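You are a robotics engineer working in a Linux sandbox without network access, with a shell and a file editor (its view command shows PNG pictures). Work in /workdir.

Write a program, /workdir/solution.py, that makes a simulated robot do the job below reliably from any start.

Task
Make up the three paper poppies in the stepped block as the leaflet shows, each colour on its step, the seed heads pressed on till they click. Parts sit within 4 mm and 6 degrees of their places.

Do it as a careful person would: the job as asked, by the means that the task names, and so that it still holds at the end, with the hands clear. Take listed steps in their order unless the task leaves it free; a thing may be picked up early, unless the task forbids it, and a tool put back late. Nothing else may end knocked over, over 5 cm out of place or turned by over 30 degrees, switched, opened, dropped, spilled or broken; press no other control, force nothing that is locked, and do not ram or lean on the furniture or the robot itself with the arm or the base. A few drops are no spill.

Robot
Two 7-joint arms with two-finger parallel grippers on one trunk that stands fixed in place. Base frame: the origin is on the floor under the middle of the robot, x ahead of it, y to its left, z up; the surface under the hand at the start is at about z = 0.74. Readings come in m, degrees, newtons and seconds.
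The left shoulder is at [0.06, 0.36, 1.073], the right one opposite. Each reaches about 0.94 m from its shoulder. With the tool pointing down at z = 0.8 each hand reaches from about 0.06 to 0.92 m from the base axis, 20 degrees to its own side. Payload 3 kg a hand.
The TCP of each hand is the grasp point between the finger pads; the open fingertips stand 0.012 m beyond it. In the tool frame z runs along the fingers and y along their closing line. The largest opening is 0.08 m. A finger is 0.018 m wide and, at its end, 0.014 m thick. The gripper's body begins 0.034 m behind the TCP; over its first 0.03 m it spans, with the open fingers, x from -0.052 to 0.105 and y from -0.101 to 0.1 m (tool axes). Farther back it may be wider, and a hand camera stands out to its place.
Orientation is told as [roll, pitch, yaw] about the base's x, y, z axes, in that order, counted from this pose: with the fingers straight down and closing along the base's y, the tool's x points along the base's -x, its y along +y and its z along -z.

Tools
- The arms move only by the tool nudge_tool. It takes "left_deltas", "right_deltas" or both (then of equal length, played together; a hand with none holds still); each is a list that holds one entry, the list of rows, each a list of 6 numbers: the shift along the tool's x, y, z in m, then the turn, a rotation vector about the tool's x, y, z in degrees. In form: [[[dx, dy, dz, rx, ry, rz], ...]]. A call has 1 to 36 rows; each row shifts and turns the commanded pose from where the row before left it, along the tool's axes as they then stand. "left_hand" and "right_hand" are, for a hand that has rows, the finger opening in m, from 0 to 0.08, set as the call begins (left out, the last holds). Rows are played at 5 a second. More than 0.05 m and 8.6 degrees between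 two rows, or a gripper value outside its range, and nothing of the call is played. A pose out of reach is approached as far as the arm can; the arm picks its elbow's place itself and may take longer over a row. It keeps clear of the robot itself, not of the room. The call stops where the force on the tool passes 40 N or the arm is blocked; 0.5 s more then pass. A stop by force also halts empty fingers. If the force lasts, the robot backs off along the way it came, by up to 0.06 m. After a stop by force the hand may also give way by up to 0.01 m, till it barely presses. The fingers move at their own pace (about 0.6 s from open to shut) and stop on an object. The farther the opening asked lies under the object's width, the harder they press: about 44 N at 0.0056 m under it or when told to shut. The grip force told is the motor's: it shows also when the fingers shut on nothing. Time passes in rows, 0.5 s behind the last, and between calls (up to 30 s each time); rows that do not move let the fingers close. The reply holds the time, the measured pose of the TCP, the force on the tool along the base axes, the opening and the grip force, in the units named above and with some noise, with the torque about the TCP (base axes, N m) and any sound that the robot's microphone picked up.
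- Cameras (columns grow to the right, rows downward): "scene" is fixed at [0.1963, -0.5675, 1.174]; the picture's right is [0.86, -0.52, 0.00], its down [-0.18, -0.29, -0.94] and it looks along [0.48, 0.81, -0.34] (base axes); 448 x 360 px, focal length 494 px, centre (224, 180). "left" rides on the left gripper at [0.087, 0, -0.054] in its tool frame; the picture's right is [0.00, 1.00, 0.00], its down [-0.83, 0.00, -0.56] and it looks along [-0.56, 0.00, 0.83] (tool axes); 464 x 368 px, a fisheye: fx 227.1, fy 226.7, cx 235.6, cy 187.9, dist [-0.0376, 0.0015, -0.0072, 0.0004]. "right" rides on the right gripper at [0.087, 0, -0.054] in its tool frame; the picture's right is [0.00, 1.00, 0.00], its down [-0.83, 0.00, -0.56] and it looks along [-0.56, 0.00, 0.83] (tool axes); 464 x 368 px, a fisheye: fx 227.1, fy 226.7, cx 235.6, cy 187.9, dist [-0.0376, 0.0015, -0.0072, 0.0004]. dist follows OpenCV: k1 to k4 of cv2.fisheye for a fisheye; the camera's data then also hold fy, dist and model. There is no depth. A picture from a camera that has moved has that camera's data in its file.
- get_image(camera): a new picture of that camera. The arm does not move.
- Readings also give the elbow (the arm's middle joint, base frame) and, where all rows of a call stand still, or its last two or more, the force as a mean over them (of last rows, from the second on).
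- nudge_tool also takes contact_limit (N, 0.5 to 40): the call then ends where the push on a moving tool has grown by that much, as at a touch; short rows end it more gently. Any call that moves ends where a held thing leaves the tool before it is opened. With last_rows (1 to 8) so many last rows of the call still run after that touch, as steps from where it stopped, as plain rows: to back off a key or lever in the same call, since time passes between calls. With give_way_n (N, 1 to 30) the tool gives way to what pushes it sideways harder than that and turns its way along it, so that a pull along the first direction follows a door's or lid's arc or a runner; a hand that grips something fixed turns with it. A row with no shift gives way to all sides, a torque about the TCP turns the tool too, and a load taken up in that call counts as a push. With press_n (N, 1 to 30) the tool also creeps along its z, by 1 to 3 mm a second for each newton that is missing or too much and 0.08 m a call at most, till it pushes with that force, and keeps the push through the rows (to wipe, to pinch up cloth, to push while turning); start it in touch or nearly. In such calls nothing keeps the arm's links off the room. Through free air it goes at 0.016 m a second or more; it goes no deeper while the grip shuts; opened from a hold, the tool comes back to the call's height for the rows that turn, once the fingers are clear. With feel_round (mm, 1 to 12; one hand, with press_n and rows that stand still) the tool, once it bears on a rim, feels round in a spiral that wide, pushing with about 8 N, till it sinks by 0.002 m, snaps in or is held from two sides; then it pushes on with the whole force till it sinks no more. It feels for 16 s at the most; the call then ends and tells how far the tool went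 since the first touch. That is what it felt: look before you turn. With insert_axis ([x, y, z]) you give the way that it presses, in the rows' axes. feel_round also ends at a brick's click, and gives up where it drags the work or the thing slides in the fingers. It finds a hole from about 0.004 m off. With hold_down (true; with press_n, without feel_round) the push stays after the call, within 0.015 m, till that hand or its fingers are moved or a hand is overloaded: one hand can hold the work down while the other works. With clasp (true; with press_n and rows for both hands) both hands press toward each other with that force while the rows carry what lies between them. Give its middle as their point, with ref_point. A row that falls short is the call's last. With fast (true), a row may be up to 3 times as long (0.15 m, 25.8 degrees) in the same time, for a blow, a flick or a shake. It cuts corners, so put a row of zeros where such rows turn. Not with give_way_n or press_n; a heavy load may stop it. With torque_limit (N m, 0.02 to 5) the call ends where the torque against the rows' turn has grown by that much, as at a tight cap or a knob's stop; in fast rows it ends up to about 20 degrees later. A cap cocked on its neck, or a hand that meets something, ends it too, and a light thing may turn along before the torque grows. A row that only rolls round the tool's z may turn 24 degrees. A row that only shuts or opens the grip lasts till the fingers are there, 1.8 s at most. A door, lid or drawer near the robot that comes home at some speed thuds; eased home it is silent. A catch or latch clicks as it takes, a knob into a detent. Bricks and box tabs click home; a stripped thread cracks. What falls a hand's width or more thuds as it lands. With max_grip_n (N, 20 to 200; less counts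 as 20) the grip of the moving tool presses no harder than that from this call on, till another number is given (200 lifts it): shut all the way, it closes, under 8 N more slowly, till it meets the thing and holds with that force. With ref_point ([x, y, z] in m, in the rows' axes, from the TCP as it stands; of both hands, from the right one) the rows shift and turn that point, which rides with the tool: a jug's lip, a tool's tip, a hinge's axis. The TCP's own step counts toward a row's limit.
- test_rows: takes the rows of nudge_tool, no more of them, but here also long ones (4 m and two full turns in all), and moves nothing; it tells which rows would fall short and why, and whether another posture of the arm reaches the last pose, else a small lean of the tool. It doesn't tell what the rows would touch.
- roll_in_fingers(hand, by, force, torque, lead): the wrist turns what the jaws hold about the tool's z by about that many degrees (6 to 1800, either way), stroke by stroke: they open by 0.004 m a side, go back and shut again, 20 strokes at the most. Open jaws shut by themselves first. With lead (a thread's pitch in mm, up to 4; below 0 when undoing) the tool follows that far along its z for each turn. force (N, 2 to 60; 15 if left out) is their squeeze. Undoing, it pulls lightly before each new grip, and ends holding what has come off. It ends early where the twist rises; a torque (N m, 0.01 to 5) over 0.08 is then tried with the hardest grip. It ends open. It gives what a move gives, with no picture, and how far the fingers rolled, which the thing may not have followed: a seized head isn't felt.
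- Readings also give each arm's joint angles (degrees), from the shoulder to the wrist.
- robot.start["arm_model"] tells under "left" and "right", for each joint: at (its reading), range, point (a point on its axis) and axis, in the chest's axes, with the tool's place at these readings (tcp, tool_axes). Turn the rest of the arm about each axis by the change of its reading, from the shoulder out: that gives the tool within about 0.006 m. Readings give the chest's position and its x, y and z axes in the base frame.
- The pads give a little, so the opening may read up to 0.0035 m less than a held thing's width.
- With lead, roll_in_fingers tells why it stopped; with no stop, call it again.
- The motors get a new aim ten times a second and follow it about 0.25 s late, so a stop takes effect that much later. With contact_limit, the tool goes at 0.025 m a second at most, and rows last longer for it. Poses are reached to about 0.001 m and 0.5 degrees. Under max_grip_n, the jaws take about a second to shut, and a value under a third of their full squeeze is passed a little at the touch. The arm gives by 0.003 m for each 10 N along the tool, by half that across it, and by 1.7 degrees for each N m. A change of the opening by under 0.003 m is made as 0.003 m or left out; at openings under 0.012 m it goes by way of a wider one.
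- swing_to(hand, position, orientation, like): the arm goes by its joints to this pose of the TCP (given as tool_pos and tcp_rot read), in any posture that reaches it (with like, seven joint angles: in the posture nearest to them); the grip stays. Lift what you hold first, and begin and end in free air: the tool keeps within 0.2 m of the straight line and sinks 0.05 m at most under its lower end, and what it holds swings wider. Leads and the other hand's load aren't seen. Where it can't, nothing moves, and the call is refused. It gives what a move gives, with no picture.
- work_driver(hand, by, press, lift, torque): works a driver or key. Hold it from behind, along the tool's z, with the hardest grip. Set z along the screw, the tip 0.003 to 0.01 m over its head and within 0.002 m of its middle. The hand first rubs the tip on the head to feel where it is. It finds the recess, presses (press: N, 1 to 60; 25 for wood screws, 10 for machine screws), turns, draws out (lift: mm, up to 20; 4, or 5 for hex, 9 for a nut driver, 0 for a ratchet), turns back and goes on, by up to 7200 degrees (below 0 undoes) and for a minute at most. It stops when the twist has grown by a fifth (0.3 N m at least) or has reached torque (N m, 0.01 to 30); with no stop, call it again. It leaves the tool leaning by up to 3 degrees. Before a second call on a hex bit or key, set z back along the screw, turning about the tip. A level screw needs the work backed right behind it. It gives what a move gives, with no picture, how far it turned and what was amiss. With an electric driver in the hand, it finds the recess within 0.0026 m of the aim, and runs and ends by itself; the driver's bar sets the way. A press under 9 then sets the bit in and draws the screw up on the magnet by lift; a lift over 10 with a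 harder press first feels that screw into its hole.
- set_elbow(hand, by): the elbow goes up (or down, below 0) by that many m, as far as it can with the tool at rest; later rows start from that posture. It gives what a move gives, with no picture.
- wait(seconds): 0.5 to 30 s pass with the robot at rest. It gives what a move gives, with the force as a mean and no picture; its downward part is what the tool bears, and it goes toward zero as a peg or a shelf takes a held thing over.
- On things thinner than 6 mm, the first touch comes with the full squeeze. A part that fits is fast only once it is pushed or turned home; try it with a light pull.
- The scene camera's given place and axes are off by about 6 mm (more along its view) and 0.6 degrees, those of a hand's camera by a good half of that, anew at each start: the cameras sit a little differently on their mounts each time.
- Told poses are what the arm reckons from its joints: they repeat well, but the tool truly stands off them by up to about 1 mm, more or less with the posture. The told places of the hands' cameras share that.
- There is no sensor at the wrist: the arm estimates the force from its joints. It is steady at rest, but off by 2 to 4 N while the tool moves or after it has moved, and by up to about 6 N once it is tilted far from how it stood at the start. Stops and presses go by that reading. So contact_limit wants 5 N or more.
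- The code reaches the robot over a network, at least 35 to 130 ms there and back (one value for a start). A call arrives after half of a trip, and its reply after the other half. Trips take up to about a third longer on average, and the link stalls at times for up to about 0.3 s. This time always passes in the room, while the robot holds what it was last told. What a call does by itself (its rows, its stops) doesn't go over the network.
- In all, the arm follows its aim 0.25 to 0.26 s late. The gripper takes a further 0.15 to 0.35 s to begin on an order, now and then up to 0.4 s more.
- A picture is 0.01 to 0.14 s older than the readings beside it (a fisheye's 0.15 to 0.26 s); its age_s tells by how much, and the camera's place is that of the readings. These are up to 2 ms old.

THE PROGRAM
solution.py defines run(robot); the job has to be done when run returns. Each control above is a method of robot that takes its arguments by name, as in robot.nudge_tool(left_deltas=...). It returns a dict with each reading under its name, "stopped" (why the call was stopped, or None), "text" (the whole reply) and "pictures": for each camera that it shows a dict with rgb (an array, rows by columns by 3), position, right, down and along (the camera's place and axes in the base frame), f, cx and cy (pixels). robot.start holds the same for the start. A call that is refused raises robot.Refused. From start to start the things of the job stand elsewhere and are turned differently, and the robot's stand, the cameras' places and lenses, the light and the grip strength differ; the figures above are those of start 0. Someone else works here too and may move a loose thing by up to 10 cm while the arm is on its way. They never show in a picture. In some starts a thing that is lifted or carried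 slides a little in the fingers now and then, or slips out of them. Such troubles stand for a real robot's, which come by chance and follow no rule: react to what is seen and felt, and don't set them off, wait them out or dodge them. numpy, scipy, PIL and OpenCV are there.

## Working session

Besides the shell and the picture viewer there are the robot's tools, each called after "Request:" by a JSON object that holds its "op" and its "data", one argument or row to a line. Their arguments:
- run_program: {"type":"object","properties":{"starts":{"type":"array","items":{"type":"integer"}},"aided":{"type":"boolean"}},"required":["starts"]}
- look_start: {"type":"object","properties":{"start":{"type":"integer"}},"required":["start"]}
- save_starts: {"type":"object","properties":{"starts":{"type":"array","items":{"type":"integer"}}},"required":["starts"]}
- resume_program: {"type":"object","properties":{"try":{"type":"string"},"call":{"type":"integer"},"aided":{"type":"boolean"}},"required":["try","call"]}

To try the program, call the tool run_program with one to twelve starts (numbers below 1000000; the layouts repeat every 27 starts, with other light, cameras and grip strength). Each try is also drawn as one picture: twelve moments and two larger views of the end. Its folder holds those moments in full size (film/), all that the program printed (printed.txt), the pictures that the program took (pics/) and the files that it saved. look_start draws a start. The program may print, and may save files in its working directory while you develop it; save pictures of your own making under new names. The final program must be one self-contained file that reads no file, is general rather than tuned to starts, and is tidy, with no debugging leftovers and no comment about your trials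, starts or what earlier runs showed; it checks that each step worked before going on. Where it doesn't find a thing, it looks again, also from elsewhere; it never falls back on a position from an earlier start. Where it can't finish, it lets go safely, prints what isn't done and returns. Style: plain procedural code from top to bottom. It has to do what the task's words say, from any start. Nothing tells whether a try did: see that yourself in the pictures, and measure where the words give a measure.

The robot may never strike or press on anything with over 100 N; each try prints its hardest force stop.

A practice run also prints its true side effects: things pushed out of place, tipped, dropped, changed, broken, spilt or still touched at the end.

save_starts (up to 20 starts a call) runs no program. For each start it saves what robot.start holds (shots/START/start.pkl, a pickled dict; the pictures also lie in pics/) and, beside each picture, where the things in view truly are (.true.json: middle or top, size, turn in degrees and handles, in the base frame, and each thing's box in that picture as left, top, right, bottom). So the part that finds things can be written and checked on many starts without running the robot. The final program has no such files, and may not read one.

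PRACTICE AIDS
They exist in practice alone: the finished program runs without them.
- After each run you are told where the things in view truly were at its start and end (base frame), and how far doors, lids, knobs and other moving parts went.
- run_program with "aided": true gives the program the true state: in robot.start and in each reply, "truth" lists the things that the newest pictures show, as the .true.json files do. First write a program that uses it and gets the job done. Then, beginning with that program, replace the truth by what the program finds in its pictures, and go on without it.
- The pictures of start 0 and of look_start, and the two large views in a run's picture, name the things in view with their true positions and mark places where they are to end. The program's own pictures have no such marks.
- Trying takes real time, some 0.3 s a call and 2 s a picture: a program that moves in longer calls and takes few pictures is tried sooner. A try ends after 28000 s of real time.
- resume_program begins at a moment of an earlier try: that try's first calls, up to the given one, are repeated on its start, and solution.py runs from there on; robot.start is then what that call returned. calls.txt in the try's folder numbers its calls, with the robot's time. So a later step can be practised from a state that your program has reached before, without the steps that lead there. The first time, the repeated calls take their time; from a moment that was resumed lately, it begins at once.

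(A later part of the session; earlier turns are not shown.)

```bash
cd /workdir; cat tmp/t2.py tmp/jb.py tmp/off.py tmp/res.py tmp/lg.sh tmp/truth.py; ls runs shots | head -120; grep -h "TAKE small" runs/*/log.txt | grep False
```

```text
from jb import *
from multiprocessing import Pool
def one(r):
    job=fulljob(r,12);out=[]
    for p in job['loose']:
        if p['kind']=='stem': continue
        ar=surroundings([t for t in things_there(job,p) if t['kind']!='stem'])
        for b in (True,False):
            G=rated_grasps(job,p,ar,b)
            if G and G[0][0]>1.5: break
        else:
            if not G: out.append(f"{p['kind']} {p['pose'][:2,3].round(2)} NONE");continue
            R,hand,pose=G[0]
            h,at=spots(hand,pose,.044)
            out.append(f"{p['kind']} {p['pose'][:2,3].round(2)} {R:.1f} {hand[0]} yaw {heading(pose[:3,1])-90:.0f} p {np.degrees(np.arcsin(pose[2,0])):.0f} depth {[round(float(np.maximum(l[at]-h,0).max())*1000) for l in job['unknown']]}")
    return r,out
R=[(18,s) for s in (1,3,4,6,7,8)]+[(20,s) for s in (2,5,9,10,11,12,13,14,15,16,17,18)]+[(28,20),(28,22)]
for r,o in Pool(2).map(one,R):
    for x in o: print(r,x)
from off import *
def fulljob(run,n,first=1):
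    job=pk(run,n)['job']
    V=[vw(run,m,job) for m in range(first,first+11)]
    j0=pk(run,first+11)['job']
    job['unknown']=unknown_things(V,things_there(j0)); job['bare']=from_above(V,'table',0)>0
    job['tried']=[]; job.setdefault('builder','left')
    return job
def mapimg(job,extra=()):
    h=relief(things_there(job)); u=job['unknown'][0]
    im=np.dstack([np.clip(u*900,0,255),np.clip(h*2500,0,255),job['bare']*50]).astype(np.uint8)
    im=np.ascontiguousarray(im[::-1,::-1]); im=cv2.resize(im,None,fx=1.4,fy=1.4,interpolation=cv2.INTER_NEAREST)
    return im
if __name__=='__main__':
    job=fulljob((20,12),60)
    for p in job['loose']:
        if p['kind']=='collar':
            print(p['pose'][:3,3],heading(p['pose'][:3,0]))
            ar=surroundings(things_there(job,p))
            print([(round(r,1),h,round(heading(q[:3,1])-90)) for r,h,q in rated_grasps(job,p,ar,True)])
            print([(round(r,1),h,round(heading(q[:3,1])-90)) for r,h,q in rated_grasps(job,p,ar,False)][:5])
            around = surroundings(things_there(job, p, 0))
            for r,h,q in rated_grasps(job,p,ar,True):
                held=np.linalg.inv(q)@p['pose']
                for spin in (0,180):
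                    P=seat_of(job,'collar',0,'let_go',spin)@np.linalg.inv(held)
                    print('  ',spin,rate(job,'left',P,.028,around),wrist_turn('left',P),forearm('left',P)[1])
    print(job['built'],job['block'][:3,3],heading(job['block'][:3,0]))
    tile([mapimg(job),mapimg(fulljob((20,11),14))],2)
import sys,os,pickle; sys.path[:0]=['/workdir/dev','/workdir/tmp']
import glob
for f in sorted(glob.glob('/workdir/dev/p[1-9].py')): exec(compile(open(f).read(),f,'exec'))
np.set_printoptions(precision=2,suppress=True,linewidth=200)
def ld(f): return pickle.load(open(f,'rb'))
def toolpose(st,h): return frame(st[h+'_tool_pos'],turn('xyz',st[h+'_tcp_rot'])@np.diag([-1.,1,-1]))
def woodof(pic): return np.median(pic['rgb'][20:200,90:380].reshape(-1,3).astype(np.float32),0)
def draw(view,items,span=None,n=400,gain=150):
    """zoom on items [(shape,pose)]"""
    allp=np.vstack([carry(p,q) for s,p in items[:1] for q,_ in s]);uv=project(view,allp)
    c=(uv.min(0)+uv.max(0))/2;span=span or max(uv.max(0)-uv.min(0))*1.15+10;sc=n/span
    u,v=np.meshgrid(np.arange(n),np.arange(n))
    m=np.stack([c[0]-(u-n/2)/sc,c[1]-(v-n/2)/sc],-1).astype(np.float32)
    im=cv2.remap(view['rgb'],m[...,0],m[...,1],cv2.INTER_CUBIC)
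    im=np.ascontiguousarray(np.clip(im*[1.17,1,.75]*gain,0,255).astype(np.uint8)[:,:,::-1])
    for s,p in items:
        P,N,px,off=edges(s,p,view,2.5)
        for q,o in zip(project(view,P),off):
            x=((c-q)*sc+n/2).round().astype(int)
            cv2.circle(im,tuple(int(a) for a in x),1,(255,255,0) if abs(o)<1.5 else (0,0,255),-1)
    return im
def tile(I,cols,out='/workdir/tmp/z.png'):
    I=list(I)
    while len(I)%cols: I.append(np.zeros_like(I[0]))
    cv2.imwrite(out,np.vstack([np.hstack(I[i:i+cols]) for i in range(0,len(I),cols)]))
def txt(im,t): cv2.putText(im,str(t),(2,16),0,.5,(0,255,255),1);return im
def dpose(a,b):
    d=np.linalg.inv(a)@b;return np.r_[d[:3,3]*1000,Rotation.from_matrix(d[:3,:3]).as_rotvec(degrees=True)]
def kind(t):
    n=t['name']
    return n.replace(' petal cup','') if 'cup' in n else n.split()[-1]
def truepose(t):
    k=kind(t);c=np.array(t['centre']);z0=t['foot_top_z'][0]
    if k=='head' and t['tilt']>45:
        R=turn('z',t['yaw'])@turn('y',90);return frame(c-R[:,2]*.0155,R)
    return frame([c[0],c[1],z0],turn('z',t['yaw']))
def descend(cost,x,step=.5,rounds=3):
    x=np.array(x,float);c=cost(x)
    for r in range(rounds):
        for i in range(len(x)):
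            for sg in(1,-1):
                ok=False
                while True:
                    y=x.copy();y[i]+=sg*step;d=cost(y)
                    if d<c: x,c,ok=y,d,True
                    else: break
                if ok: break
        step*=.6
    return x,c
def ecost(o,cap=2.5): return np.minimum(np.nan_to_num(o,nan=cap)**2,cap*cap)
def surveyviews(run,pat='s*.pkl'):
    D=[ld(f) for f in sorted(glob.glob(f'/workdir/runs/{run}/{pat}'))];V=[];TR={}
    for h,ds in(('left',D[:6]),('right',D[6:])):
        wood=woodof(ds[0]['pic']);M,q=camera_mount([d['pic'] for d in ds],wood)
        for d in ds:
            T=toolpose(d['state'],h);V.append(hide(make_view(d['pic'],T@M,wood),finger_pieces(.08)+PALM,T))
            for t in d['truth']: TR[t['name'],tuple(t['centre'])]=t
    return V,list(TR.values())
def report(k,found,TR):
    o=[]
    for p,q in found:
        ts=[t for t in TR if kind(t)==k];c=middle(k,p)
        t=min(ts,key=lambda t:np.linalg.norm(c[:2]-t['centre'][:2]));e=np.linalg.norm(c[:2]-t['centre'][:2])*1000
        ax=p[:3,2] if k=='head' else p[:3,0];per={'collar':180}.get(k,360)
        ye=(heading(ax)-t['yaw']+per/2)%per-per/2 if k in('head','collar','block') else 0
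        o.append(f'{q:.2f}/{e:.1f}mm/{ye:.0f}' if e<15 else f'[{q:.2f} FALSE {c[0]:.2f},{c[1]:.2f}]')
    return f'{k}: '+'  '.join(o)

def rdir(run):
    return glob.glob(f'/workdir/runs/{run[0]:03d}_start{run[1]}' if isinstance(run,tuple) else f'/workdir/runs/{run:03d}_start*')[0]
def pk(run,n):
    return ld(f'{rdir(run)}/p{n:03d}.pkl')
def vw(run,n,job=None):
    d=pk(run,n);job=job or d['job'];h=d['hand']
    return view_of(job,h,d['pic'],toolpose(d['state'],h),d['state'][h+'_opening'])
def raw(run,ns,cols=3,sc=1.2):
    I=[]
    for n in ns:
        d=pk(run,n);i=cv2.resize(d['pic']['rgb'][::-1,::-1,::-1],None,fx=sc,fy=sc,interpolation=cv2.INTER_CUBIC)
        i=np.clip(i*(150/np.percentile(i,80)),0,255).astype(np.uint8)
        I.append(txt(np.ascontiguousarray(i),f"{n} {d['hand']} {d['why'][-3]}"))
    tile(I,cols)
"""summary of a run: python3 res.py RUN"""
import sys,glob,re,os,pickle
import numpy as np
run=int(sys.argv[1])
for d in sorted(glob.glob(f'/workdir/runs/{run:03d}_start*'),key=lambda d:int(d.split('start')[1])):
    L=open(d+'/log.txt').read().splitlines() if os.path.exists(d+'/log.txt') else []
    print('==',os.path.basename(d),'|',' / '.join(open(d+'/printed.txt').read().splitlines())[:600], '| moves',sum(l.startswith('DOWN') for l in L), 'retries',sum(1 for l in L if l.startswith('  feel short') and float(re.findall(r'-?[\d.]+',l)[2])>3))
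    n=0
    for l in L:
        m=re.match(r'  pic (\d+)',l)
        if m:n=int(m.group(1))
        if 'thud' in l or 'crack' in l or ('left the' in l) or 'slipp' in l: print('   p%d'%n,l.strip()[:230])
        if l.startswith('TROUBLE'): print('   p%d'%n,l[:120])
        if l.startswith('  hold'):
            m=re.search(r'm([\d.]+) at \[(.*?)\] change \[(.*?)\] ([\d.]+)deg',l)
            if np.linalg.norm(np.fromstring(m.group(3),sep=' '))>2.3 or float(m.group(4))>2.5 or float(m.group(1))<.42: print('   p%d'%n,l[:150])
#!/bin/sh
# lg.sh run start from_pic to_pic [all]
awk -v a=$3 -v b=$4 '/^  pic/{n=$2; next} n>=a && n<=b {print "p" n, $0}' /workdir/runs/$(printf %03d $1)_start$2/log.txt | if [ -z "$5" ]; then grep -v '     t='; else cat; fi | sed 's/  */ /g; s/the force on the tool changed by as much as was asked.*/TOUCH/' | cut -c1-${W:-165}
import json,pickle
def truth(s):
    T={}
    for c in ['scene','left','right']:
        for t in json.load(open(f'/workdir/shots/{s}/pics/000_{c}.true.json'))['things']:
            T[(t['name'],tuple(t['centre']))]=t
    return list(T.values())
runs:
002_start1
004_start0
005_start0
006_start0
007_start0
008_start0
009_start27
010_start0
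011_start0
012_start0
013_start15
013_start2
013_start4
013_start5
014_start27
014_start9
015_start27
016_start0
017_start0
018_start1
018_start3
018_start4
018_start6
018_start7
018_start8
019_start8
020_start10
020_start11
020_start12
020_start13
020_start14
020_start15
020_start16
020_start17
020_start18
020_start2
020_start5
020_start9
021_start10
022_start10
023_start10
024_start10
024_start11
024_start12
024_start13
024_start14
024_start5
025_start5
026_start5
027_start10
027_start14
027_start19
027_start20
027_start21
027_start22
027_start23
027_start24
027_start25
027_start26
027_start5
027_start9
028_start20
028_start22
029_start54
029_start55
029_start56
029_start57
029_start58
029_start60
029_start61
029_start62
029_start65
029_start66
029_start69
029_start76
030_start76

shots:
0
1
10
11
12
13
14
15
16
17
18
19
2
20
21
22
23
24
25
26
27
28
29
3
30
31
32
33
34
35
36
37
38
39
4
5
6
7
8
9
TAKE small pink at [764.8 221.  739.6] build=False [(2.4, 'l', 0, 0), (2.1, 'l', 0, 12), (2.0, 'l', 15, 12)]
TAKE small orange at [814.9 206.5 739.9] build=False [(1.0, 'l', 0, 12), (0.9, 'l', 15, 12), (0.7, 'l', -165, 30)]
TAKE small orange at [834.6 439.4 739.9] build=False [(3.2, 'l', 0, 12), (3.1, 'l', -15, 12), (2.2, 'l', 0, 0)]
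TAKE small orange at [834.6 439.7 740. ] build=False [(3.2, 'l', 0, 12), (3.1, 'l', -15, 12), (2.2, 'l', 0, 0)]
TAKE small pink at [834.9 282.2 739.7] build=False [(0.6, 'l', 45, 12), (-0.1, 'l', -135, 12), (-0.4, 'l', 45, 0)]
TAKE small yellow at [781.4 151.2 739.6] build=False [(2.2, 'l', -30, 0), (2.0, 'l', -30, 12), (1.6, 'l', -15, 12)]
TAKE small pink at [655.3  33.4 739.7] build=False [(4.0, 'l', -75, 0), (4.0, 'l', -90, 0), (4.0, 'l', -105, 0)]
TAKE small yellow at [730.8 -72.5 739.7] build=False [(3.7, 'r', 15, 0), (3.7, 'r', 0, 0), (3.6, 'r', -15, 0)]
TAKE small pink at [812.2 498.5 739.6] build=False [(2.7, 'l', 30, 0), (2.7, 'l', 15, 0), (2.5, 'l', 0, 0)]
TAKE small orange at [589.1 259.3 739.8] build=False [(4.0, 'l', -15, 0), (4.0, 'l', 0, 0), (3.9, 'l', 15, 0)]
TAKE small yellow at [789.2 247.2 739.8] build=False [(2.5, 'l', 30, 0), (1.4, 'l', 15, 0), (1.0, 'l', 45, 0)]
TAKE small pink at [810.3 407.9 739.7] build=False [(1.8, 'l', -15, 12), (1.4, 'l', -15, 22), (0.8, 'l', 0, 0)]
TAKE small orange at [789.6 370.7 739.7] build=False [(-2.7, 'l', 30, 0), (-3.2, 'l', 45, 0), (-3.2, 'l', -150, 12)]
TAKE small orange at [789.5 370.8 739.7] build=False [(-2.8, 'l', 30, 0), (-3.2, 'l', 45, 0), (-3.3, 'l', -150, 0)]
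TAKE small yellow at [810.7 194.2 739.3] build=False [(2.1, 'l', 30, 12), (1.5, 'l', 15, 12), (1.4, 'l', 15, 0)]
TAKE small pink at [759.6 355.5 739.4] build=False [(4.0, 'l', -15, 0), (3.9, 'l', 0, 0), (2.9, 'l', 15, 0)]
TAKE small orange at [787.8 375.6 739.6] build=False [(3.6, 'l', -30, 0), (3.6, 'l', -15, 0), (2.7, 'l', 0, 0)]
TAKE small yellow at [746.3 142.7 739.6] build=False [(3.9, 'l', -30, 0), (3.9, 'l', -15, 0), (3.9, 'l', 0, 0)]
TAKE small pink at [780.2 265.7 739.7] build=False [(3.3, 'l', -15, 0), (3.3, 'l', 0, 0), (3.2, 'l', 15, 0)]
TAKE small orange at [803.7 344.4 739.4] build=False [(3.1, 'l', -15, 12), (2.6, 'l', 0, 0), (2.3, 'l', -150, 45)]
TAKE small yellow at [784.1   3.9 739.7] build=False [(3.4, 'l', -75, 12), (3.2, 'l', -60, 12), (2.3, 'l', -75, 22)]
TAKE small yellow at [774.9 216.8 739.6] build=False [(3.9, 'l', -15, 0), (3.9, 'l', 0, 0), (2.9, 'l', 15, 0)]
TAKE small pink at [789.1 326.6 739.8] build=False [(3.4, 'l', 0, 0), (3.4, 'l', -15, 0), (3.3, 'l', 15, 0)]
TAKE small orange at [795.4 449.3 739.2] build=False [(2.8, 'l', -15, 0), (2.8, 'l', 0, 0), (2.3, 'l', 15, 0)]
TAKE small pink at [783.8 308.2 739.7] build=False [(3.4, 'l', 0, 0), (3.3, 'l', 15, 0), (3.2, 'l', -15, 0)]
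TAKE small yellow at [800.7 156.1 739.8] build=False [(2.6, 'l', 30, 12), (2.2, 'l', -15, 12), (2.2, 'l', 0, 12)]
TAKE small pink at [819.2 247.9 740. ] build=False [(1.2, 'l', -165, 38), (1.2, 'l', 0, 12), (0.9, 'l', -180, 38)]
TAKE small orange at [746.5 267.9 739.8] build=False [(2.7, 'l', 30, 0), (2.5, 'l', -45, 0), (2.0, 'l', -30, 0)]
TAKE small pink at [741.1 179.8 739.6] build=False [(4.0, 'l', -30, 0), (3.9, 'l', -15, 0), (3.6, 'l', -45, 0)]
TAKE small pink at [785.1 252.2 739.7] build=False [(3.4, 'l', 0, 0), (3.2, 'l', -15, 0), (3.2, 'l', 15, 0)]
TAKE small pink at [787.6 292.7 739.6] build=False [(3.3, 'l', 0, 0), (3.2, 'l', 15, 0), (3.2, 'l', -15, 0)]
TAKE small orange at [589.5 259.7 739.9] build=False [(4.0, 'l', -15, 0), (4.0, 'l', 0, 0), (3.9, 'l', 15, 0)]
TAKE small yellow at [789.4 247.5 739.8] build=False [(2.5, 'l', 30, 0), (1.8, 'l', 15, 12), (1.6, 'l', 30, 12)]
TAKE small pink at [810.3 408.2 739.8] build=False [(1.9, 'l', -15, 12), (1.5, 'l', -15, 22), (0.8, 'l', 0, 0)]
TAKE small yellow at [811.  194.5 739.5] build=False [(2.0, 'l', 30, 12), (1.6, 'l', 15, 12), (1.4, 'l', 15, 0)]
TAKE small pink at [759.2 355.3 739.1] build=False [(4.0, 'l', -15, 0), (3.9, 'l', 0, 0), (2.9, 'l', 15, 0)]
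TAKE small orange at [787.3 375.2 739. ] build=False [(3.6, 'l', -30, 0), (3.6, 'l', -15, 0), (2.7, 'l', 0, 0)]
TAKE small yellow at [746.6 143.1 739.2] build=False [(3.9, 'l', -15, 0), (3.9, 'l', 0, 0), (3.9, 'l', 15, 0)]
TAKE small pink at [780.  264.7 739.7] build=False [(3.3, 'l', 0, 0), (3.3, 'l', -15, 0), (3.2, 'l', 15, 0)]
TAKE small orange at [803.7 344.4 739.4] build=False [(3.1, 'l', -15, 12), (2.6, 'l', 0, 0), (2.3, 'l', -150, 45)]
TAKE small pink at [784.8 251.7 738.7] build=False [(3.3, 'l', 0, 0), (3.1, 'l', 15, 0), (3.1, 'l', -15, 0)]
TAKE small pink at [780.7 292.3 739.4] build=False [(3.4, 'l', -15, 0), (3.3, 'l', 0, 0), (3.2, 'l', 15, 0)]
TAKE small pink at [791.  295.2 739.5] build=False [(2.7, 'l', 0, 0), (2.5, 'l', -15, 0), (2.4, 'l', 15, 0)]
TAKE small pink at [768.5 224.2 739.5] build=False [(3.9, 'l', -15, 0), (3.9, 'l', 0, 0), (3.9, 'l', 15, 0)]
TAKE small orange at [747.3 266.6 739.6] build=False [(3.0, 'l', -45, 0), (3.0, 'l', -30, 0), (2.9, 'l', 30, 0)]
TAKE small pink at [740.8 178.8 739.6] build=False [(4.0, 'l', -45, 0), (4.0, 'l', -30, 0), (3.9, 'l', -15, 0)]
TAKE small orange at [815.2 206.5 740.2] build=False [(2.8, 'l', 0, 0), (2.5, 'l', 15, 0), (2.3, 'l', -15, 0)]
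TAKE small orange at [835.6 441.3 739.8] build=False [(3.6, 'l', -15, 12), (3.6, 'l', 0, 12), (3.5, 'l', -15, 0)]
TAKE small yellow at [781.5 151.2 740.2] build=False [(3.8, 'l', -30, 0), (2.7, 'l', -30, 12), (2.5, 'l', -210, 12)]
TAKE small pink at [653.5  32.7 739.9] build=False [(4.0, 'l', -75, 0), (4.0, 'l', -90, 0), (4.0, 'l', -105, 0)]
TAKE small yellow at [732.6 -54.9 739.4] build=False [(3.8, 'r', 60, 0), (3.6, 'r', 45, 0), (3.4, 'l', -105, 12)]
TAKE small yellow at [731.6 -70.9 739.9] build=False [(3.6, 'r', 0, 0), (3.6, 'r', 15, 0), (3.5, 'r', 15, 12)]
TAKE small yellow at [811.3 195.2 739.8] build=False [(3.0, 'l', 15, 0), (2.7, 'l', 30, 12), (1.6, 'l', 30, 0)]
TAKE small pink at [758.8 355.8 738.8] build=False [(3.9, 'l', 0, 0), (3.6, 'l', 15, 12), (3.0, 'l', -30, 0)]
TAKE small orange at [786.5 455.6 739. ] build=False [(3.9, 'l', -15, 0), (3.9, 'l', 0, 0), (3.9, 'l', 15, 0)]
TAKE small yellow at [782.7   2.1 739.6] build=False [(3.3, 'l', -75, 12), (3.1, 'l', -60, 12), (2.3, 'l', -75, 22)]
TAKE small pink at [791.  295.9 739.4] build=False [(3.6, 'l', -15, 0), (3.6, 'l', 0, 0), (3.6, 'l', 15, 0)]
```

```bash
cd /workdir; tmp/lg.sh 29 62 112 131 all | cut -c1-230
```

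```text
p112 seated m0.71 head est-true [-1.8 0.2 -3.2] tilt 0.0/0 yaw 130/-39.0
p112 t=769 l n=7 set_fingers [728.8 213.6 951.1] [0.0, 0.2, -58.2] F [-0.5, -0.6, -0.4] op 0.0 
p112 t=770 l n=2 move [729.4 214. 936.8] [0.0, 0.3, -58.2] F [-0.6, -0.4, 0.4] op 0.0 
p112 t=771 l n=3 move [728.8 214.1 919.7] [0.0, 0.2, -58.2] F [-0.3, -0.8, 0.6] op 0.0 
p112 t=772 l n=4 push [728.8 214.1 918.6] [0.0, 0.2, -58.2] F [-0.3, -0.6, 0.6] op 0.0 
p112 t=774 l n=4 push [729.5 213.7 918.1] [0.1, 0.1, -58.2] F [-0.3, -0.4, 3.6] op 0.0 
p112 t=775 l n=4 push [729.6 213.7 917.8] [0.2, 0.0, -58.2] F [-0.7, -0.3, 6.5] op 0.0 
p112 t=776 l n=4 push [729.2 213.6 917.7] [0.3, -0.1, -58.2] F [-0.4, -0.5, 9.6] op 0.0 
p112 t=778 l n=4 push [729.4 213.4 917.6] [0.3, -0.1, -58.2] F [-0.4, -0.7, 11.4] op 0.0 
p112 t=779 l n=4 push [729. 213.8 916.4] [0.3, -0.2, -58.2] F [-0.1, -0.1, 13.9] op 0.0 ['heard: snap']
p112 t=781 l n=5 push [728.8 213.5 916.5] [0.2, 0.0, -58.2] F [-0.2, -0.1, 9.1] op 0.0 
p112 t=782 l n=5 push [728.4 214.9 917.2] [0.1, 0.2, -58.2] F [-0.1, -0.1, 2.8] op 0.0 
p112 t=784 l n=5 push [728.5 214.3 919.9] [0.0, 0.2, -58.2] F [-0.8, -0.5, 0.4] op 0.0 
p112 t=785 l n=5 move [728.6 213.5 951.8] [0.0, 0.2, -58.2] F [0.0, 0.3, -0.3] op 0.0301 
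p112 pressed True ['heard: snap']
p112 TAKE head at [476.1 -33.9 749. ] build=True [(3.6, 'r', -35, 0)]
p112 t=789 l n=13 move [ 421. 500.6 1051.1] [-0.1, 0.1, -0.2] F [0.2, -1.5, 1.1] op 0.0301 
p112 t=794 r n=13 move [ 479.6 -35.9 1030.4] [-0.1, -0.2, -35.0] F [0.7, -0.6, 0.1] op 0.0442 
p112 t=797 r n=9 move [479.5 -36.5 793.8] [0.1, 0.2, -34.9] F [-0.5, -0.6, 0.6] op 0.0442 
p113 close head v1 m0.97 moved [ 0.5 -0.2 0.1] est-true [-1.6 0.2 0.1] tilt 90.0/90 yaw -34/55.0
p113 t=798 r n=2 move [480.7 -36.5 788.1] [0.1, 0.2, -34.4] F [-0.2, -1.7, 1.9] op 0.0442 
p113 t=800 r n=10 feel_to [480.6 -36.1 753.4] [0.1, 0.2, -34.4] F [0.7, -1.0, 1.1] op 0.0442 
p113 feel short [ 0.3 0.5 -0.7]
p114 close head v2 m0.92 moved [-0.2 0.2 -0. ] est-true [-1.7 0.5 0.1] tilt 90.0/90 yaw -34/55.0
p114 t=802 r n=2 move [480.6 -36.2 753.5] [0.1, 0.2, -34.4] F [0.6, -0.9, 1.0] op 0.0442 
p114 t=805 r n=7 set_fingers [480.5 -36.6 754.6] [-0.1, -0.3, -34.4] F [0.4, -0.7, -1.1] op 0.017 
p114 t=806 r n=6 move [480.3 -36.6 795.2] [-0.1, -0.3, -34.4] F [-0.4, -0.2, -1.5] op 0.017 
p114 OVER
p114 t=813 r n=29 move [ 449.4 0.9 1030.5] [-0.1, -44.8, 90.0] F [0.8, -0.2, 0.5] op 0.017 
p114 t=814 r n=3 move [ 449.5 0.8 1000.1] [-0.1, -44.8, 90.0] F [0.2, -0.3, 1.7] op 0.017 
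p115 hold head m0.75 at [ 4.9 -0.1 5.3] change [-0. -0.1 -0.3] 1.0deg est-true [ 0.6 -0.7 -1.4] tilt 46.5/46 yaw 90/-101.0
p115 t=818 l n=19 move [ 429.4 56.2 1045.6] [0.1, -46.4, -90.3] F [0.5, 1.2, -0.1] op 0.0339 
p116 t=820 l n=2 move [ 469.9 56.4 1044.7] [0.0, -46.4, -90.2] F [-0.2, 1.6, 0.6] op 0.0339 
p117 TROUBLE the head is not seen in the other hand match 0.2708333333333333
p117 t=821 l n=2 recover [ 469.7 56.2 1045.1] [0.0, -46.4, -90.2] F [-0.6, 1.6, 1.0] op 0.0339 
p117 t=822 r n=3 recover [ 449.5 0.7 1029.9] [-0.1, -44.8, 90.0] F [-0.5, -0.5, -0.6] op 0.017 
p117 OVER
p117 t=826 l n=20 move [ 419.2 499.9 1050. ] [-0.2, 0.0, 0.1] F [-0.3, -1.9, 0.7] op 0.0339 
p117 t=828 r n=3 move [ 450.1 -0.2 1029.5] [-0.1, -44.8, 90.0] F [-0.4, -0.1, 1.5] op 0.017 
p117 t=829 r n=2 move [449.6 -0. 999.9] [-0.1, -44.8, 90.1] F [-0.2, -0.1, 0.6] op 0.017 
p118 hold head m0.72 at [ 4.9 -0. 5.2] change [-0. -0. -0.1] 0.5deg est-true [-0.4 -1.5 -0.7] tilt 47.0/46 yaw 90/-101.0
p118 t=833 l n=19 move [ 429.3 55.6 1042.8] [-0.3, -46.8, -89.6] F [0.8, 3.0, -0.4] op 0.0339 
p119 t=834 l n=2 move [ 469.8 55.5 1044. ] [-0.3, -46.8, -89.6] F [-1.0, 2.0, -0.3] op 0.0339 
p120 t=836 l n=5 move [ 449.1 38.2 1026.2] [0.2, -47.2, -90.0] F [-0.5, 3.0, 0.8] op 0.0339 
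p120 t=838 l n=6 feel_to [ 449.6 24.3 1013.9] [0.2, -47.2, -90.0] F [-1.3, 1.0, 1.1] op 0.0339 
p120 feel short [ 0.3 -0.6 0.1]
p120 t=840 l n=7 set_fingers [ 449.4 24.2 1013.9] [-0.3, -46.8, -89.7] F [-2.3, 1.7, 1.7] op 0.0168 
p120 t=842 r n=7 set_fingers [449.8 0.3 999.9] [-0.2, -44.8, 90.5] F [-0.4, -0.6, 0.9] op 0.0339 
p120 t=844 l n=6 move [ 449.3 83.4 1068.3] [-0.1, -46.8, -90.2] F [0.0, 1.3, 1.1] op 0.0168 
p120 t=848 r n=19 move [ 420.9 -500.3 1049. ] [0.2, -0.1, 0.3] F [-0.9, -0.7, -1.2] op 0.0339 
p120 PUT head 1 call 389
p120 t=852 l n=12 move [ 704.7 294.4 1030.6] [0.1, 0.3, -58.1] F [-1.1, 0.7, -0.9] op 0.0168 
p120 t=854 l n=4 move [704.5 294.4 949.5] [0.2, 0.3, -58.1] F [0.2, 0.1, -0.3] op 0.0168 
p121 t=856 l n=3 move [747.4 320.5 949.4] [0.1, 0.3, -58.1] F [0.0, -0.8, 0.0] op 0.0168 
p122 hold head m0.94 at [ 0.5 -0.1 30.3] change [-0. -0.1 0.2] 0.1deg est-true [-1. 1. -0.4] tilt 0.1/2 yaw -136/-66.0
p122 mouth m0.83 [726.1 308.3 894.2] off nominal [0.7 0.2 0.9]
p122 t=857 l n=2 move [726.3 307.4 942.4] [-0.1, 0.1, -58.1] F [-0.4, 0.0, -0.3] op 0.0168 
p122 t=858 l n=3 move [726.6 307.3 927.3] [-0.1, 0.2, -58.2] F [0.5, 0.1, 0.1] op 0.0168 
p122 t=859 l n=2 move [726. 308.2 927.5] [-0.1, 0.2, -58.2] F [0.4, -0.3, -0.2] op 0.0168 
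p122 t=860 l n=2 move [727.1 307.9 927.8] [-0.1, 0.2, -58.2] F [0.5, -0.7, -0.1] op 0.0168 
p122 t=861 l n=2 move [727.2 307.9 927.7] [-0.1, 0.2, -58.2] F [0.4, -0.8, -0.4] op 0.0168 
p122 t=863 l n=6 slip_on [727.3 307.7 920.8] [-0.1, 0.2, -58.2] F [0.0, -0.5, 0.4] op 0.0168 
p122 t=864 l n=2 feel_to [727.1 308.2 918.2] [-0.1, 0.2, -58.1] F [0.4, -0.2, 0.6] op 0.0168 
p122 feel short [0.4 0.4 0.1]
p122 probe head True taps 1 off [0. 0.] err [0.6 0. 0.2] z -6.3
p122 t=866 l n=7 set_fingers [727.1 308.1 918.2] [-0.1, 0.2, -58.2] F [0.3, -0.1, 0.7] op 0.0218 
p122 t=868 l n=6 move [726.6 307.7 963.3] [0.0, 0.2, -58.2] F [-1.1, -0.9, -0.8] op 0.0218 
p123 seated m0.72 head est-true [-1.6 0.1 -3.2] tilt 0.0/0 yaw 130/-67.0
p123 t=870 l n=7 set_fingers [726.6 307.7 963.2] [-0.1, 0.2, -58.2] F [-1.2, -1.0, -1.1] op 0.0 
p123 t=872 l n=2 move [726.7 307.9 949. ] [-0.1, 0.2, -58.2] F [-0.9, -0.3, 0.4] op 0.0 
p123 t=873 l n=3 move [725.9 308.7 932.1] [-0.1, 0.2, -58.1] F [0.2, -1.1, 0.6] op 0.0 
p123 t=874 l n=4 push [725.7 308.4 930.4] [-0.1, 0.2, -58.2] F [0.8, -0.4, 2.0] op 0.0 
p123 t=875 l n=4 push [726.4 308.2 930.1] [0.0, 0.1, -58.2] F [1.0, -0.5, 4.6] op 0.0 
p123 t=877 l n=4 push [726.7 307.6 930.1] [0.1, 0.0, -58.2] F [0.7, -0.6, 8.0] op 0.0 
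p123 t=878 l n=4 push [726.5 308.4 929.7] [0.2, -0.1, -58.1] F [0.6, -0.8, 11.6] op 0.0 
p123 t=880 l n=4 push [727.4 307.9 929.5] [0.3, -0.1, -58.1] F [0.5, -0.2, 13.6] op 0.0 
p123 t=881 l n=4 push [726.4 308.3 928.4] [0.3, -0.2, -58.1] F [0.8, -0.3, 16.4] op 0.0 ['heard: snap']
p123 t=882 l n=5 push [725.5 308.7 928.5] [0.1, 0.0, -58.1] F [0.7, -0.5, 10.5] op 0.0 
p123 t=884 l n=5 push [725.8 308.5 929. ] [0.0, 0.1, -58.2] F [1.7, -0.2, 3.9] op 0.0 
p123 t=886 l n=5 push [725.4 307.9 931.4] [-0.1, 0.2, -58.2] F [0.5, -0.2, 1.2] op 0.0 
p123 t=887 l n=5 move [726.2 308.1 964.2] [0.0, 0.2, -58.2] F [-0.3, 0.7, 0.3] op 0.0301 
p123 pressed True ['heard: snap']
p123 TAKE head at [601.6 0.1 748.9] build=True [(3.3, 'r', -55, 0)]
p123 t=890 l n=12 move [ 420.7 500.8 1050.2] [0.2, -0.1, -0.1] F [-0.9, 0.8, 1.3] op 0.0301 
p123 t=895 r n=14 move [ 605. -3. 1029.1] [-0.1, 0.1, -55.5] F [-0.3, -0.8, 0.0] op 0.0438 
p123 t=899 r n=9 move [604.8 -2.9 793.4] [0.0, 0.1, -55.5] F [-0.7, -0.4, -0.5] op 0.0438 
p124 close head v1 m0.94 moved [-0.7 1.4 0. ] est-true [-1. 0.3 -0. ] tilt 90.0/90 yaw -59/-59.0
p124 t=900 r n=2 move [604.4 -2.3 788.3] [0.1, 0.1, -58.4] F [-1.5, 0.8, 1.4] op 0.0438 
p124 t=902 r n=10 feel_to [603.9 -2.3 754.2] [0.0, 0.1, -58.3] F [0.2, -0.1, 1.6] op 0.0438 
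p124 feel short [0.6 0. 0.2]
p125 close head v2 m0.89 moved [-0. 0.4 0. ] est-true [-1.1 0.6 -0. ] tilt 90.0/90 yaw -59/-59.0
p125 t=904 r n=2 move [603.6 -1.9 754.3] [0.1, -0.2, -58.8] F [0.8, -0.2, 1.6] op 0.0438 
p125 t=907 r n=7 set_fingers [603.5 -2. 754.1] [0.1, -0.2, -58.8] F [0.7, -0.3, 1.6] op 0.017 
p125 t=908 r n=5 move [603.7 -2.4 793.5] [0.0, -0.2, -58.8] F [-0.8, 0.1, -1.0] op 0.017 
p125 OVER
p125 t=915 r n=32 move [ 449.4 -0.3 1030.2] [-0.1, -45.2, 89.8] F [1.2, -0.3, 0.2] op 0.017 
p125 t=917 r n=3 move [ 449.5 -0.2 1000.3] [-0.2, -45.2, 90.4] F [0.1, 0.0, 1.5] op 0.017 
p126 hold head m0.68 at [4.7 0. 5. ] change [-0. 0. -0.1] 0.2deg est-true [ 0.4 -1. -0.6] tilt 45.2/45 yaw 90/-91.0
p126 t=921 l n=18 move [ 428.9 53.3 1046.3] [0.3, -45.1, -90.1] F [-0.7, 1.8, 1.2] op 0.0339 
p127 t=922 l n=2 move [ 468.7 53.9 1046.1] [0.2, -45.1, -90.1] F [-0.5, 1.1, 0.0] op 0.0339 
p128 t=924 l n=5 move [ 448.8 38.1 1026.5] [0.2, -45.1, -90.0] F [0.3, 2.3, -0.1] op 0.0339 
p128 t=925 l n=6 feel_to [ 448.5 25.4 1013.7] [0.3, -45.1, -90.1] F [0.9, 2.4, 1.3] op 0.0339 
p128 feel short [-0.5 0. -0.7]
p128 t=928 l n=7 set_fingers [ 448.7 25.5 1013.8] [0.3, -45.1, -90.1] F [2.2, 2.0, 1.4] op 0.0165 
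p128 t=930 r n=7 set_fingers [ 449.4 0.1 1000.2] [-0.2, -45.2, 90.4] F [-0.3, -0.3, -0.3] op 0.0339 
p128 t=932 l n=6 move [ 448.4 82.7 1070.2] [0.3, -45.1, -90.1] F [1.1, 1.1, 0.8] op 0.0165 
p128 t=936 r n=19 move [ 420.2 -499.7 1051.4] [0.0, -0.1, 0.0] F [0.5, 0.1, 1.0] op 0.0339 
p128 PUT head 0 call 432
p128 t=942 l n=14 move [ 704.7 384.1 1029.7] [0.0, 0.1, -43.2] F [-1.4, 0.2, 0.2] op 0.0165 
p128 t=944 l n=4 move [704.3 384.6 961.9] [0.0, 0.0, -43.2] F [-0.8, -0.7, -0.7] op 0.0165 
p129 t=946 l n=3 move [739.8 420.6 961.3] [0.0, 0.1, -43.2] F [-1.3, 0.0, -0.2] op 0.0165 
p130 hold head m0.97 at [-0.5 -0.1 30.9] change [-0. -0.1 0.8] 0.3deg est-true [-3. 1.3 -0.1] tilt 0.2/0 yaw 136/-44.0
p130 mouth m0.88 [722. 401.5 905.3] off nominal [-0.7 -0.5 0.1]
p130 t=947 l n=2 move [721.5 401.6 954.5] [0.0, 0.0, -43.3] F [0.8, 0.0, -0.1] op 0.0165 
p130 t=948 l n=3 move [722. 401.9 939.4] [0.0, 0.1, -43.3] F [0.9, 0.3, 0.3] op 0.0165 
p130 t=950 l n=6 slip_on [722. 401.8 932.5] [0.0, 0.0, -43.2] F [0.4, 0.3, 1.3] op 0.0165 
p130 t=950 l n=2 feel_to [722. 401.9 930.9] [0.0, 0.0, -43.2] F [-0.4, 0.3, 1.9] op 0.0165 
p130 feel short [0.1 0. 1. ]
p130 probe head True taps 1 off [0. 0.] err [ 0.3 -0. 0.1] z -5.4
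p130 t=953 l n=7 set_fingers [722. 402.1 930.7] [0.1, 0.3, -43.6] F [-0.1, 0.3, 0.9] op 0.0226 
p130 t=955 l n=6 move [721.8 402.6 976.3] [0.1, 0.3, -43.6] F [0.4, -1.5, -1.9] op 0.0226 
p131 seated m0.72 head est-true [-1.3 1.1 -3.2] tilt 0.0/0 yaw 130/-44.0
p131 t=958 l n=7 set_fingers [721.8 402.5 976.1] [0.1, 0.3, -43.9] F [0.4, -0.9, -1.7] op 0.0 
p131 t=959 l n=2 move [721.6 401.5 960.1] [0.1, 0.3, -44.0] F [-0.4, -0.7, 0.1] op 0.0 
p131 t=960 l n=3 move [722.1 401.6 943.1] [0.1, 0.4, -43.9] F [-1.1, -0.2, 0.0] op 0.0 ['heard: snap']
p131 t=961 l n=4 push [722.5 401.4 942.4] [0.2, 0.3, -43.9] F [-0.3, -0.5, 2.9] op 0.0 
p131 t=963 l n=4 push [723. 401.5 942.2] [0.2, 0.2, -43.9] F [0.1, -0.3, 5.1] op 0.0 
p131 t=964 l n=4 push [722.5 401.2 942.1] [0.3, 0.1, -43.9] F [-0.1, -0.7, 8.5] op 0.0 
p131 t=965 l n=4 push [722.4 401.7 942. ] [0.4, 0.0, -43.9] F [-0.2, -0.5, 11.7] op 0.0 
p131 t=967 l n=4 push [722.3 401.1 941.9] [0.5, -0.1, -43.9] F [0.3, -0.4, 15.5] op 0.0 
p131 t=968 l n=4 push [723.2 401.6 941.7] [0.6, -0.2, -43.9] F [-0.1, -0.7, 19.4] op 0.0 
p131 t=969 l n=4 push [722.7 401.6 941.5] [0.7, -0.3, -43.9] F [0.3, -0.6, 22.4] op 0.0 
p131 t=971 l n=4 push [723.3 401.4 941.5] [0.7, -0.3, -44.0] F [0.2, -0.8, 24.1] op 0.0 
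p131 t=972 l n=4 push [723. 401.5 941.5] [0.8, -0.4, -44.0] F [0.1, -0.5, 27.5] op 0.0 
p131 t=974 l n=4 push [722.3 401.7 941.4] [0.9, -0.6, -43.9] F [0.3, -0.8, 30.3] op 0.0 
p131 t=975 l n=4 push [722.7 401.1 941.3] [1.0, -0.6, -44.0] F [0.4, -1.0, 33.1] op 0.0 
p131 t=976 l n=4 push [722.5 401.8 941.3] [1.1, -0.7, -44.0] F [0.4, -1.1, 39.6] op 0.0 
p131 t=978 l n=5 push [721.8 401.6 941.5] [0.9, -0.6, -43.9] F [-0.7, -1.6, 32.5] op 0.0 
p131 t=979 l n=5 push [721.7 401.3 941.6] [0.8, -0.4, -44.0] F [-1.1, -1.5, 25.9] op 0.0 
p131 t=981 l n=5 push [719.8 401.4 941.7] [0.6, -0.2, -43.9] F [-1.0, -1.1, 18.8] op 0.0 
p131 t=982 l n=5 push [721.1 401.3 941.9] [0.4, 0.0, -44.0] F [-0.8, -1.2, 12.5] op 0.0 
p131 t=984 l n=5 push [720.6 401.5 942.1] [0.2, 0.2, -44.0] F [-0.7, -1.0, 6.1] op 0.0 
p131 t=986 l n=5 push [720.6 401.6 942.5] [0.1, 0.3, -43.9] F [-0.5, -1.0, 0.6] op 0.0 
p131 t=987 l n=5 move [721.8 401.9 975.9] [0.1, 0.3, -43.4] F [-1.0, -0.3, -1.5] op 0.0301 
p131 pressed False []
p131 t=990 l n=7 set_fingers [721.8 402. 975.7] [0.2, 0.3, -43.4] F [-0.7, -0.4, -0.6] op 0.0 
p131 t=991 l n=2 move [721.8 401.6 959.8] [0.1, 0.3, -43.4] F [-0.4, -0.6, 0.8] op 0.0 
p131 t=992 l n=3 move [721.9 401.2 942.8] [0.1, 0.3, -43.4] F [0.5, -0.4, -0.4] op 0.0 
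p131 t=994 l n=4 push [722.2 401.4 942.2] [0.2, 0.3, -43.4] F [0.4, -0.8, 2.5] op 0.0 
p131 t=995 l n=4 push [722.7 401.4 942. ] [0.2, 0.2, -43.4] F [0.3, -1.0, 6.5] op 0.0 
p131 t=996 l n=4 push [722.3 401.2 941.8] [0.3, 0.1, -43.4] F [0.4, -1.0, 9.5] op 0.0 
p131 t=998 l n=4 push [723.1 402. 941.9] [0.4, 0.0, -43.4] F [1.0, -0.4, 12.2] op 0.0 
p131 t=999 l n=4 push [722.2 401.6 941.6] [0.4, -0.1, -43.4] F [1.4, -0.1, 14.1] op 0.0 
p131 t=1000 l n=4 push [722.2 401.2 941.5] [0.5, -0.1, -43.4] F [0.6, -0.7, 17.0] op 0.0 
p131 t=1002 l n=4 push [722.6 401.3 941.4] [0.6, -0.2, -43.4] F [0.5, -0.8, 21.0] op 0.0 
p131 t=1003 l n=4 push [722.7 402.2 941.2] [0.7, -0.3, -43.4] F [0.6, -1.1, 24.8] op 0.0 
p131 t=1004 l n=4 push [723.1 401.6 941.4] [0.8, -0.5, -43.4] F [0.5, -1.2, 28.1] op 0.0 
p131 t=1006 l n=4 push [723. 401.1 941.3] [0.9, -0.6, -43.4] F [0.7, -1.5, 31.4] op 0.0 
p131 t=1007 l n=4 push [722.2 401.9 941.5] [1.0, -0.7, -43.4] F [0.6, -1.0, 35.2] op 0.0 
p131 t=1009 l n=5 push [721.8 401.3 941.4] [0.8, -0.5, -43.4] F [0.3, -0.3, 28.5] op 0.0 
p131 t=1010 l n=5 push [721.7 401.7 941.5] [0.7, -0.3, -43.4] F [-0.6, -0.3, 22.4] op 0.0 
p131 t=1012 l n=5 push [721. 401.5 941.9] [0.5, -0.1, -43.4] F [-0.4, -0.3, 15.5] op 0.0 
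p131 t=1013 l n=5 push [720.8 401.2 942.1] [0.3, 0.1, -43.4] F [-0.5, -0.8, 8.8] op 0.0 
p131 t=1015 l n=5 push [720.7 401.5 942.4] [0.2, 0.3, -43.4] F [-0.2, -1.7, 2.7] op 0.0 
p131 t=1016 l n=5 push [720.7 401.6 944.4] [0.2, 0.3, -43.4] F [-0.1, -1.2, 0.5] op 0.0 
p131 t=1018 l n=5 move [722. 401.1 975.5] [0.2, 0.3, -43.4] F [-0.5, -0.6, -1.0] op 0.0301 
p131 pressed False []
p131 t=1021 l n=11 move [ 420.1 499.6 1051. ] [0.1, 0.2, 0.4] F [-0.1, -0.3, 0.6] op 0.0301 
```

```bash
cd /workdir; cat tmp/mkexp.sh tmp/callof.sh tmp/ed.py; tmp/lg.sh 29 76 10 16; tmp/callof.sh 29 76 11
```

```text
#!/bin/sh
# mkexp.sh eNN run start pic : experiment with the job of that picture built in
cd /workdir
cat dev/p[1-9].py dev/dbg.py > solution.py
python3 - >> solution.py <<PY
import pickle,glob
d=pickle.load(open(glob.glob('runs/%03d_start%d'%($2,$3))[0]+'/p%03d.pkl'%$4,'rb'))
print(); print('JOB =',repr(pickle.dumps(d['job'])))
PY
cat dev/$1.py >> solution.py
python3 -m py_compile solution.py && rm -rf __pycache__
#!/bin/sh
grep get_image /workdir/runs/$(printf %03d $1)_start$2/calls.txt | sed -n ${3}p | cut -d' ' -f1
def edit(f,*pairs):
    p=open(f).read()
    for a,b in pairs:
        assert p.count(a)==1,(f,a,p.count(a))
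        p=p.replace(a,b)
    open(f,'w').write(p)
def between(f,a,b,new):
    p=open(f).read();i=p.index(a);j=p.index(b,i) if b else len(p)
    open(f,'w').write(p[:i]+new+p[j:])
p11 SURVEYED 15 of 15 [array([-0.3, 3.2, 1. ]), array([ 4. , -1. , -1.4])]
p11 TAKE head at [ 677.5 -104.2 749. ] build=False [(3.9, 'l', -63, 0), (3.9, 'l', -43, 0), (3.7, 'r', -43, 0)]
p12 close head v1 m0.90 moved [-0.3 2.1 -0.1] est-true [ 0.5 0.1 -0.1] tilt 90.0/90 yaw 139/138.0
p12 feel short [-0.3 0.7 -0.3]
p13 close head v2 m0.91 moved [0.1 0.2 0. ] est-true [ 0.7 0.4 -0.1] tilt 90.0/90 yaw 139/138.0
p13 DOWN head
p13 feel short [ 0. -0.3 0. ]
p14 close head v1 m0.88 moved [-3.5 4.3 0. ] est-true [ 0.2 0.9 -0. ] tilt 90.0/90 yaw 76/164.0
p14 TAKE large pink at [769.7 391.1 740. ] build=False [(3.9, 'l', -30, 0), (3.9, 'l', -15, 0), (3.9, 'l', 0, 0)]
p15 close large pink v1 m0.96 moved [-0.5 1.3 0. ] est-true [-0.8 0.4 0.5] tilt 0.0/0 yaw 132/-15.0
p15 feel short [-0. 0. -0.8]
p16 close large pink v2 m0.86 moved [-0. 0. 0.1] est-true [-0.8 0.4 0.6] tilt 0.0/0 yaw 132/-15.0
p16 DOWN large pink
p16 feel short [0.4 0.8 0.2]
26
```

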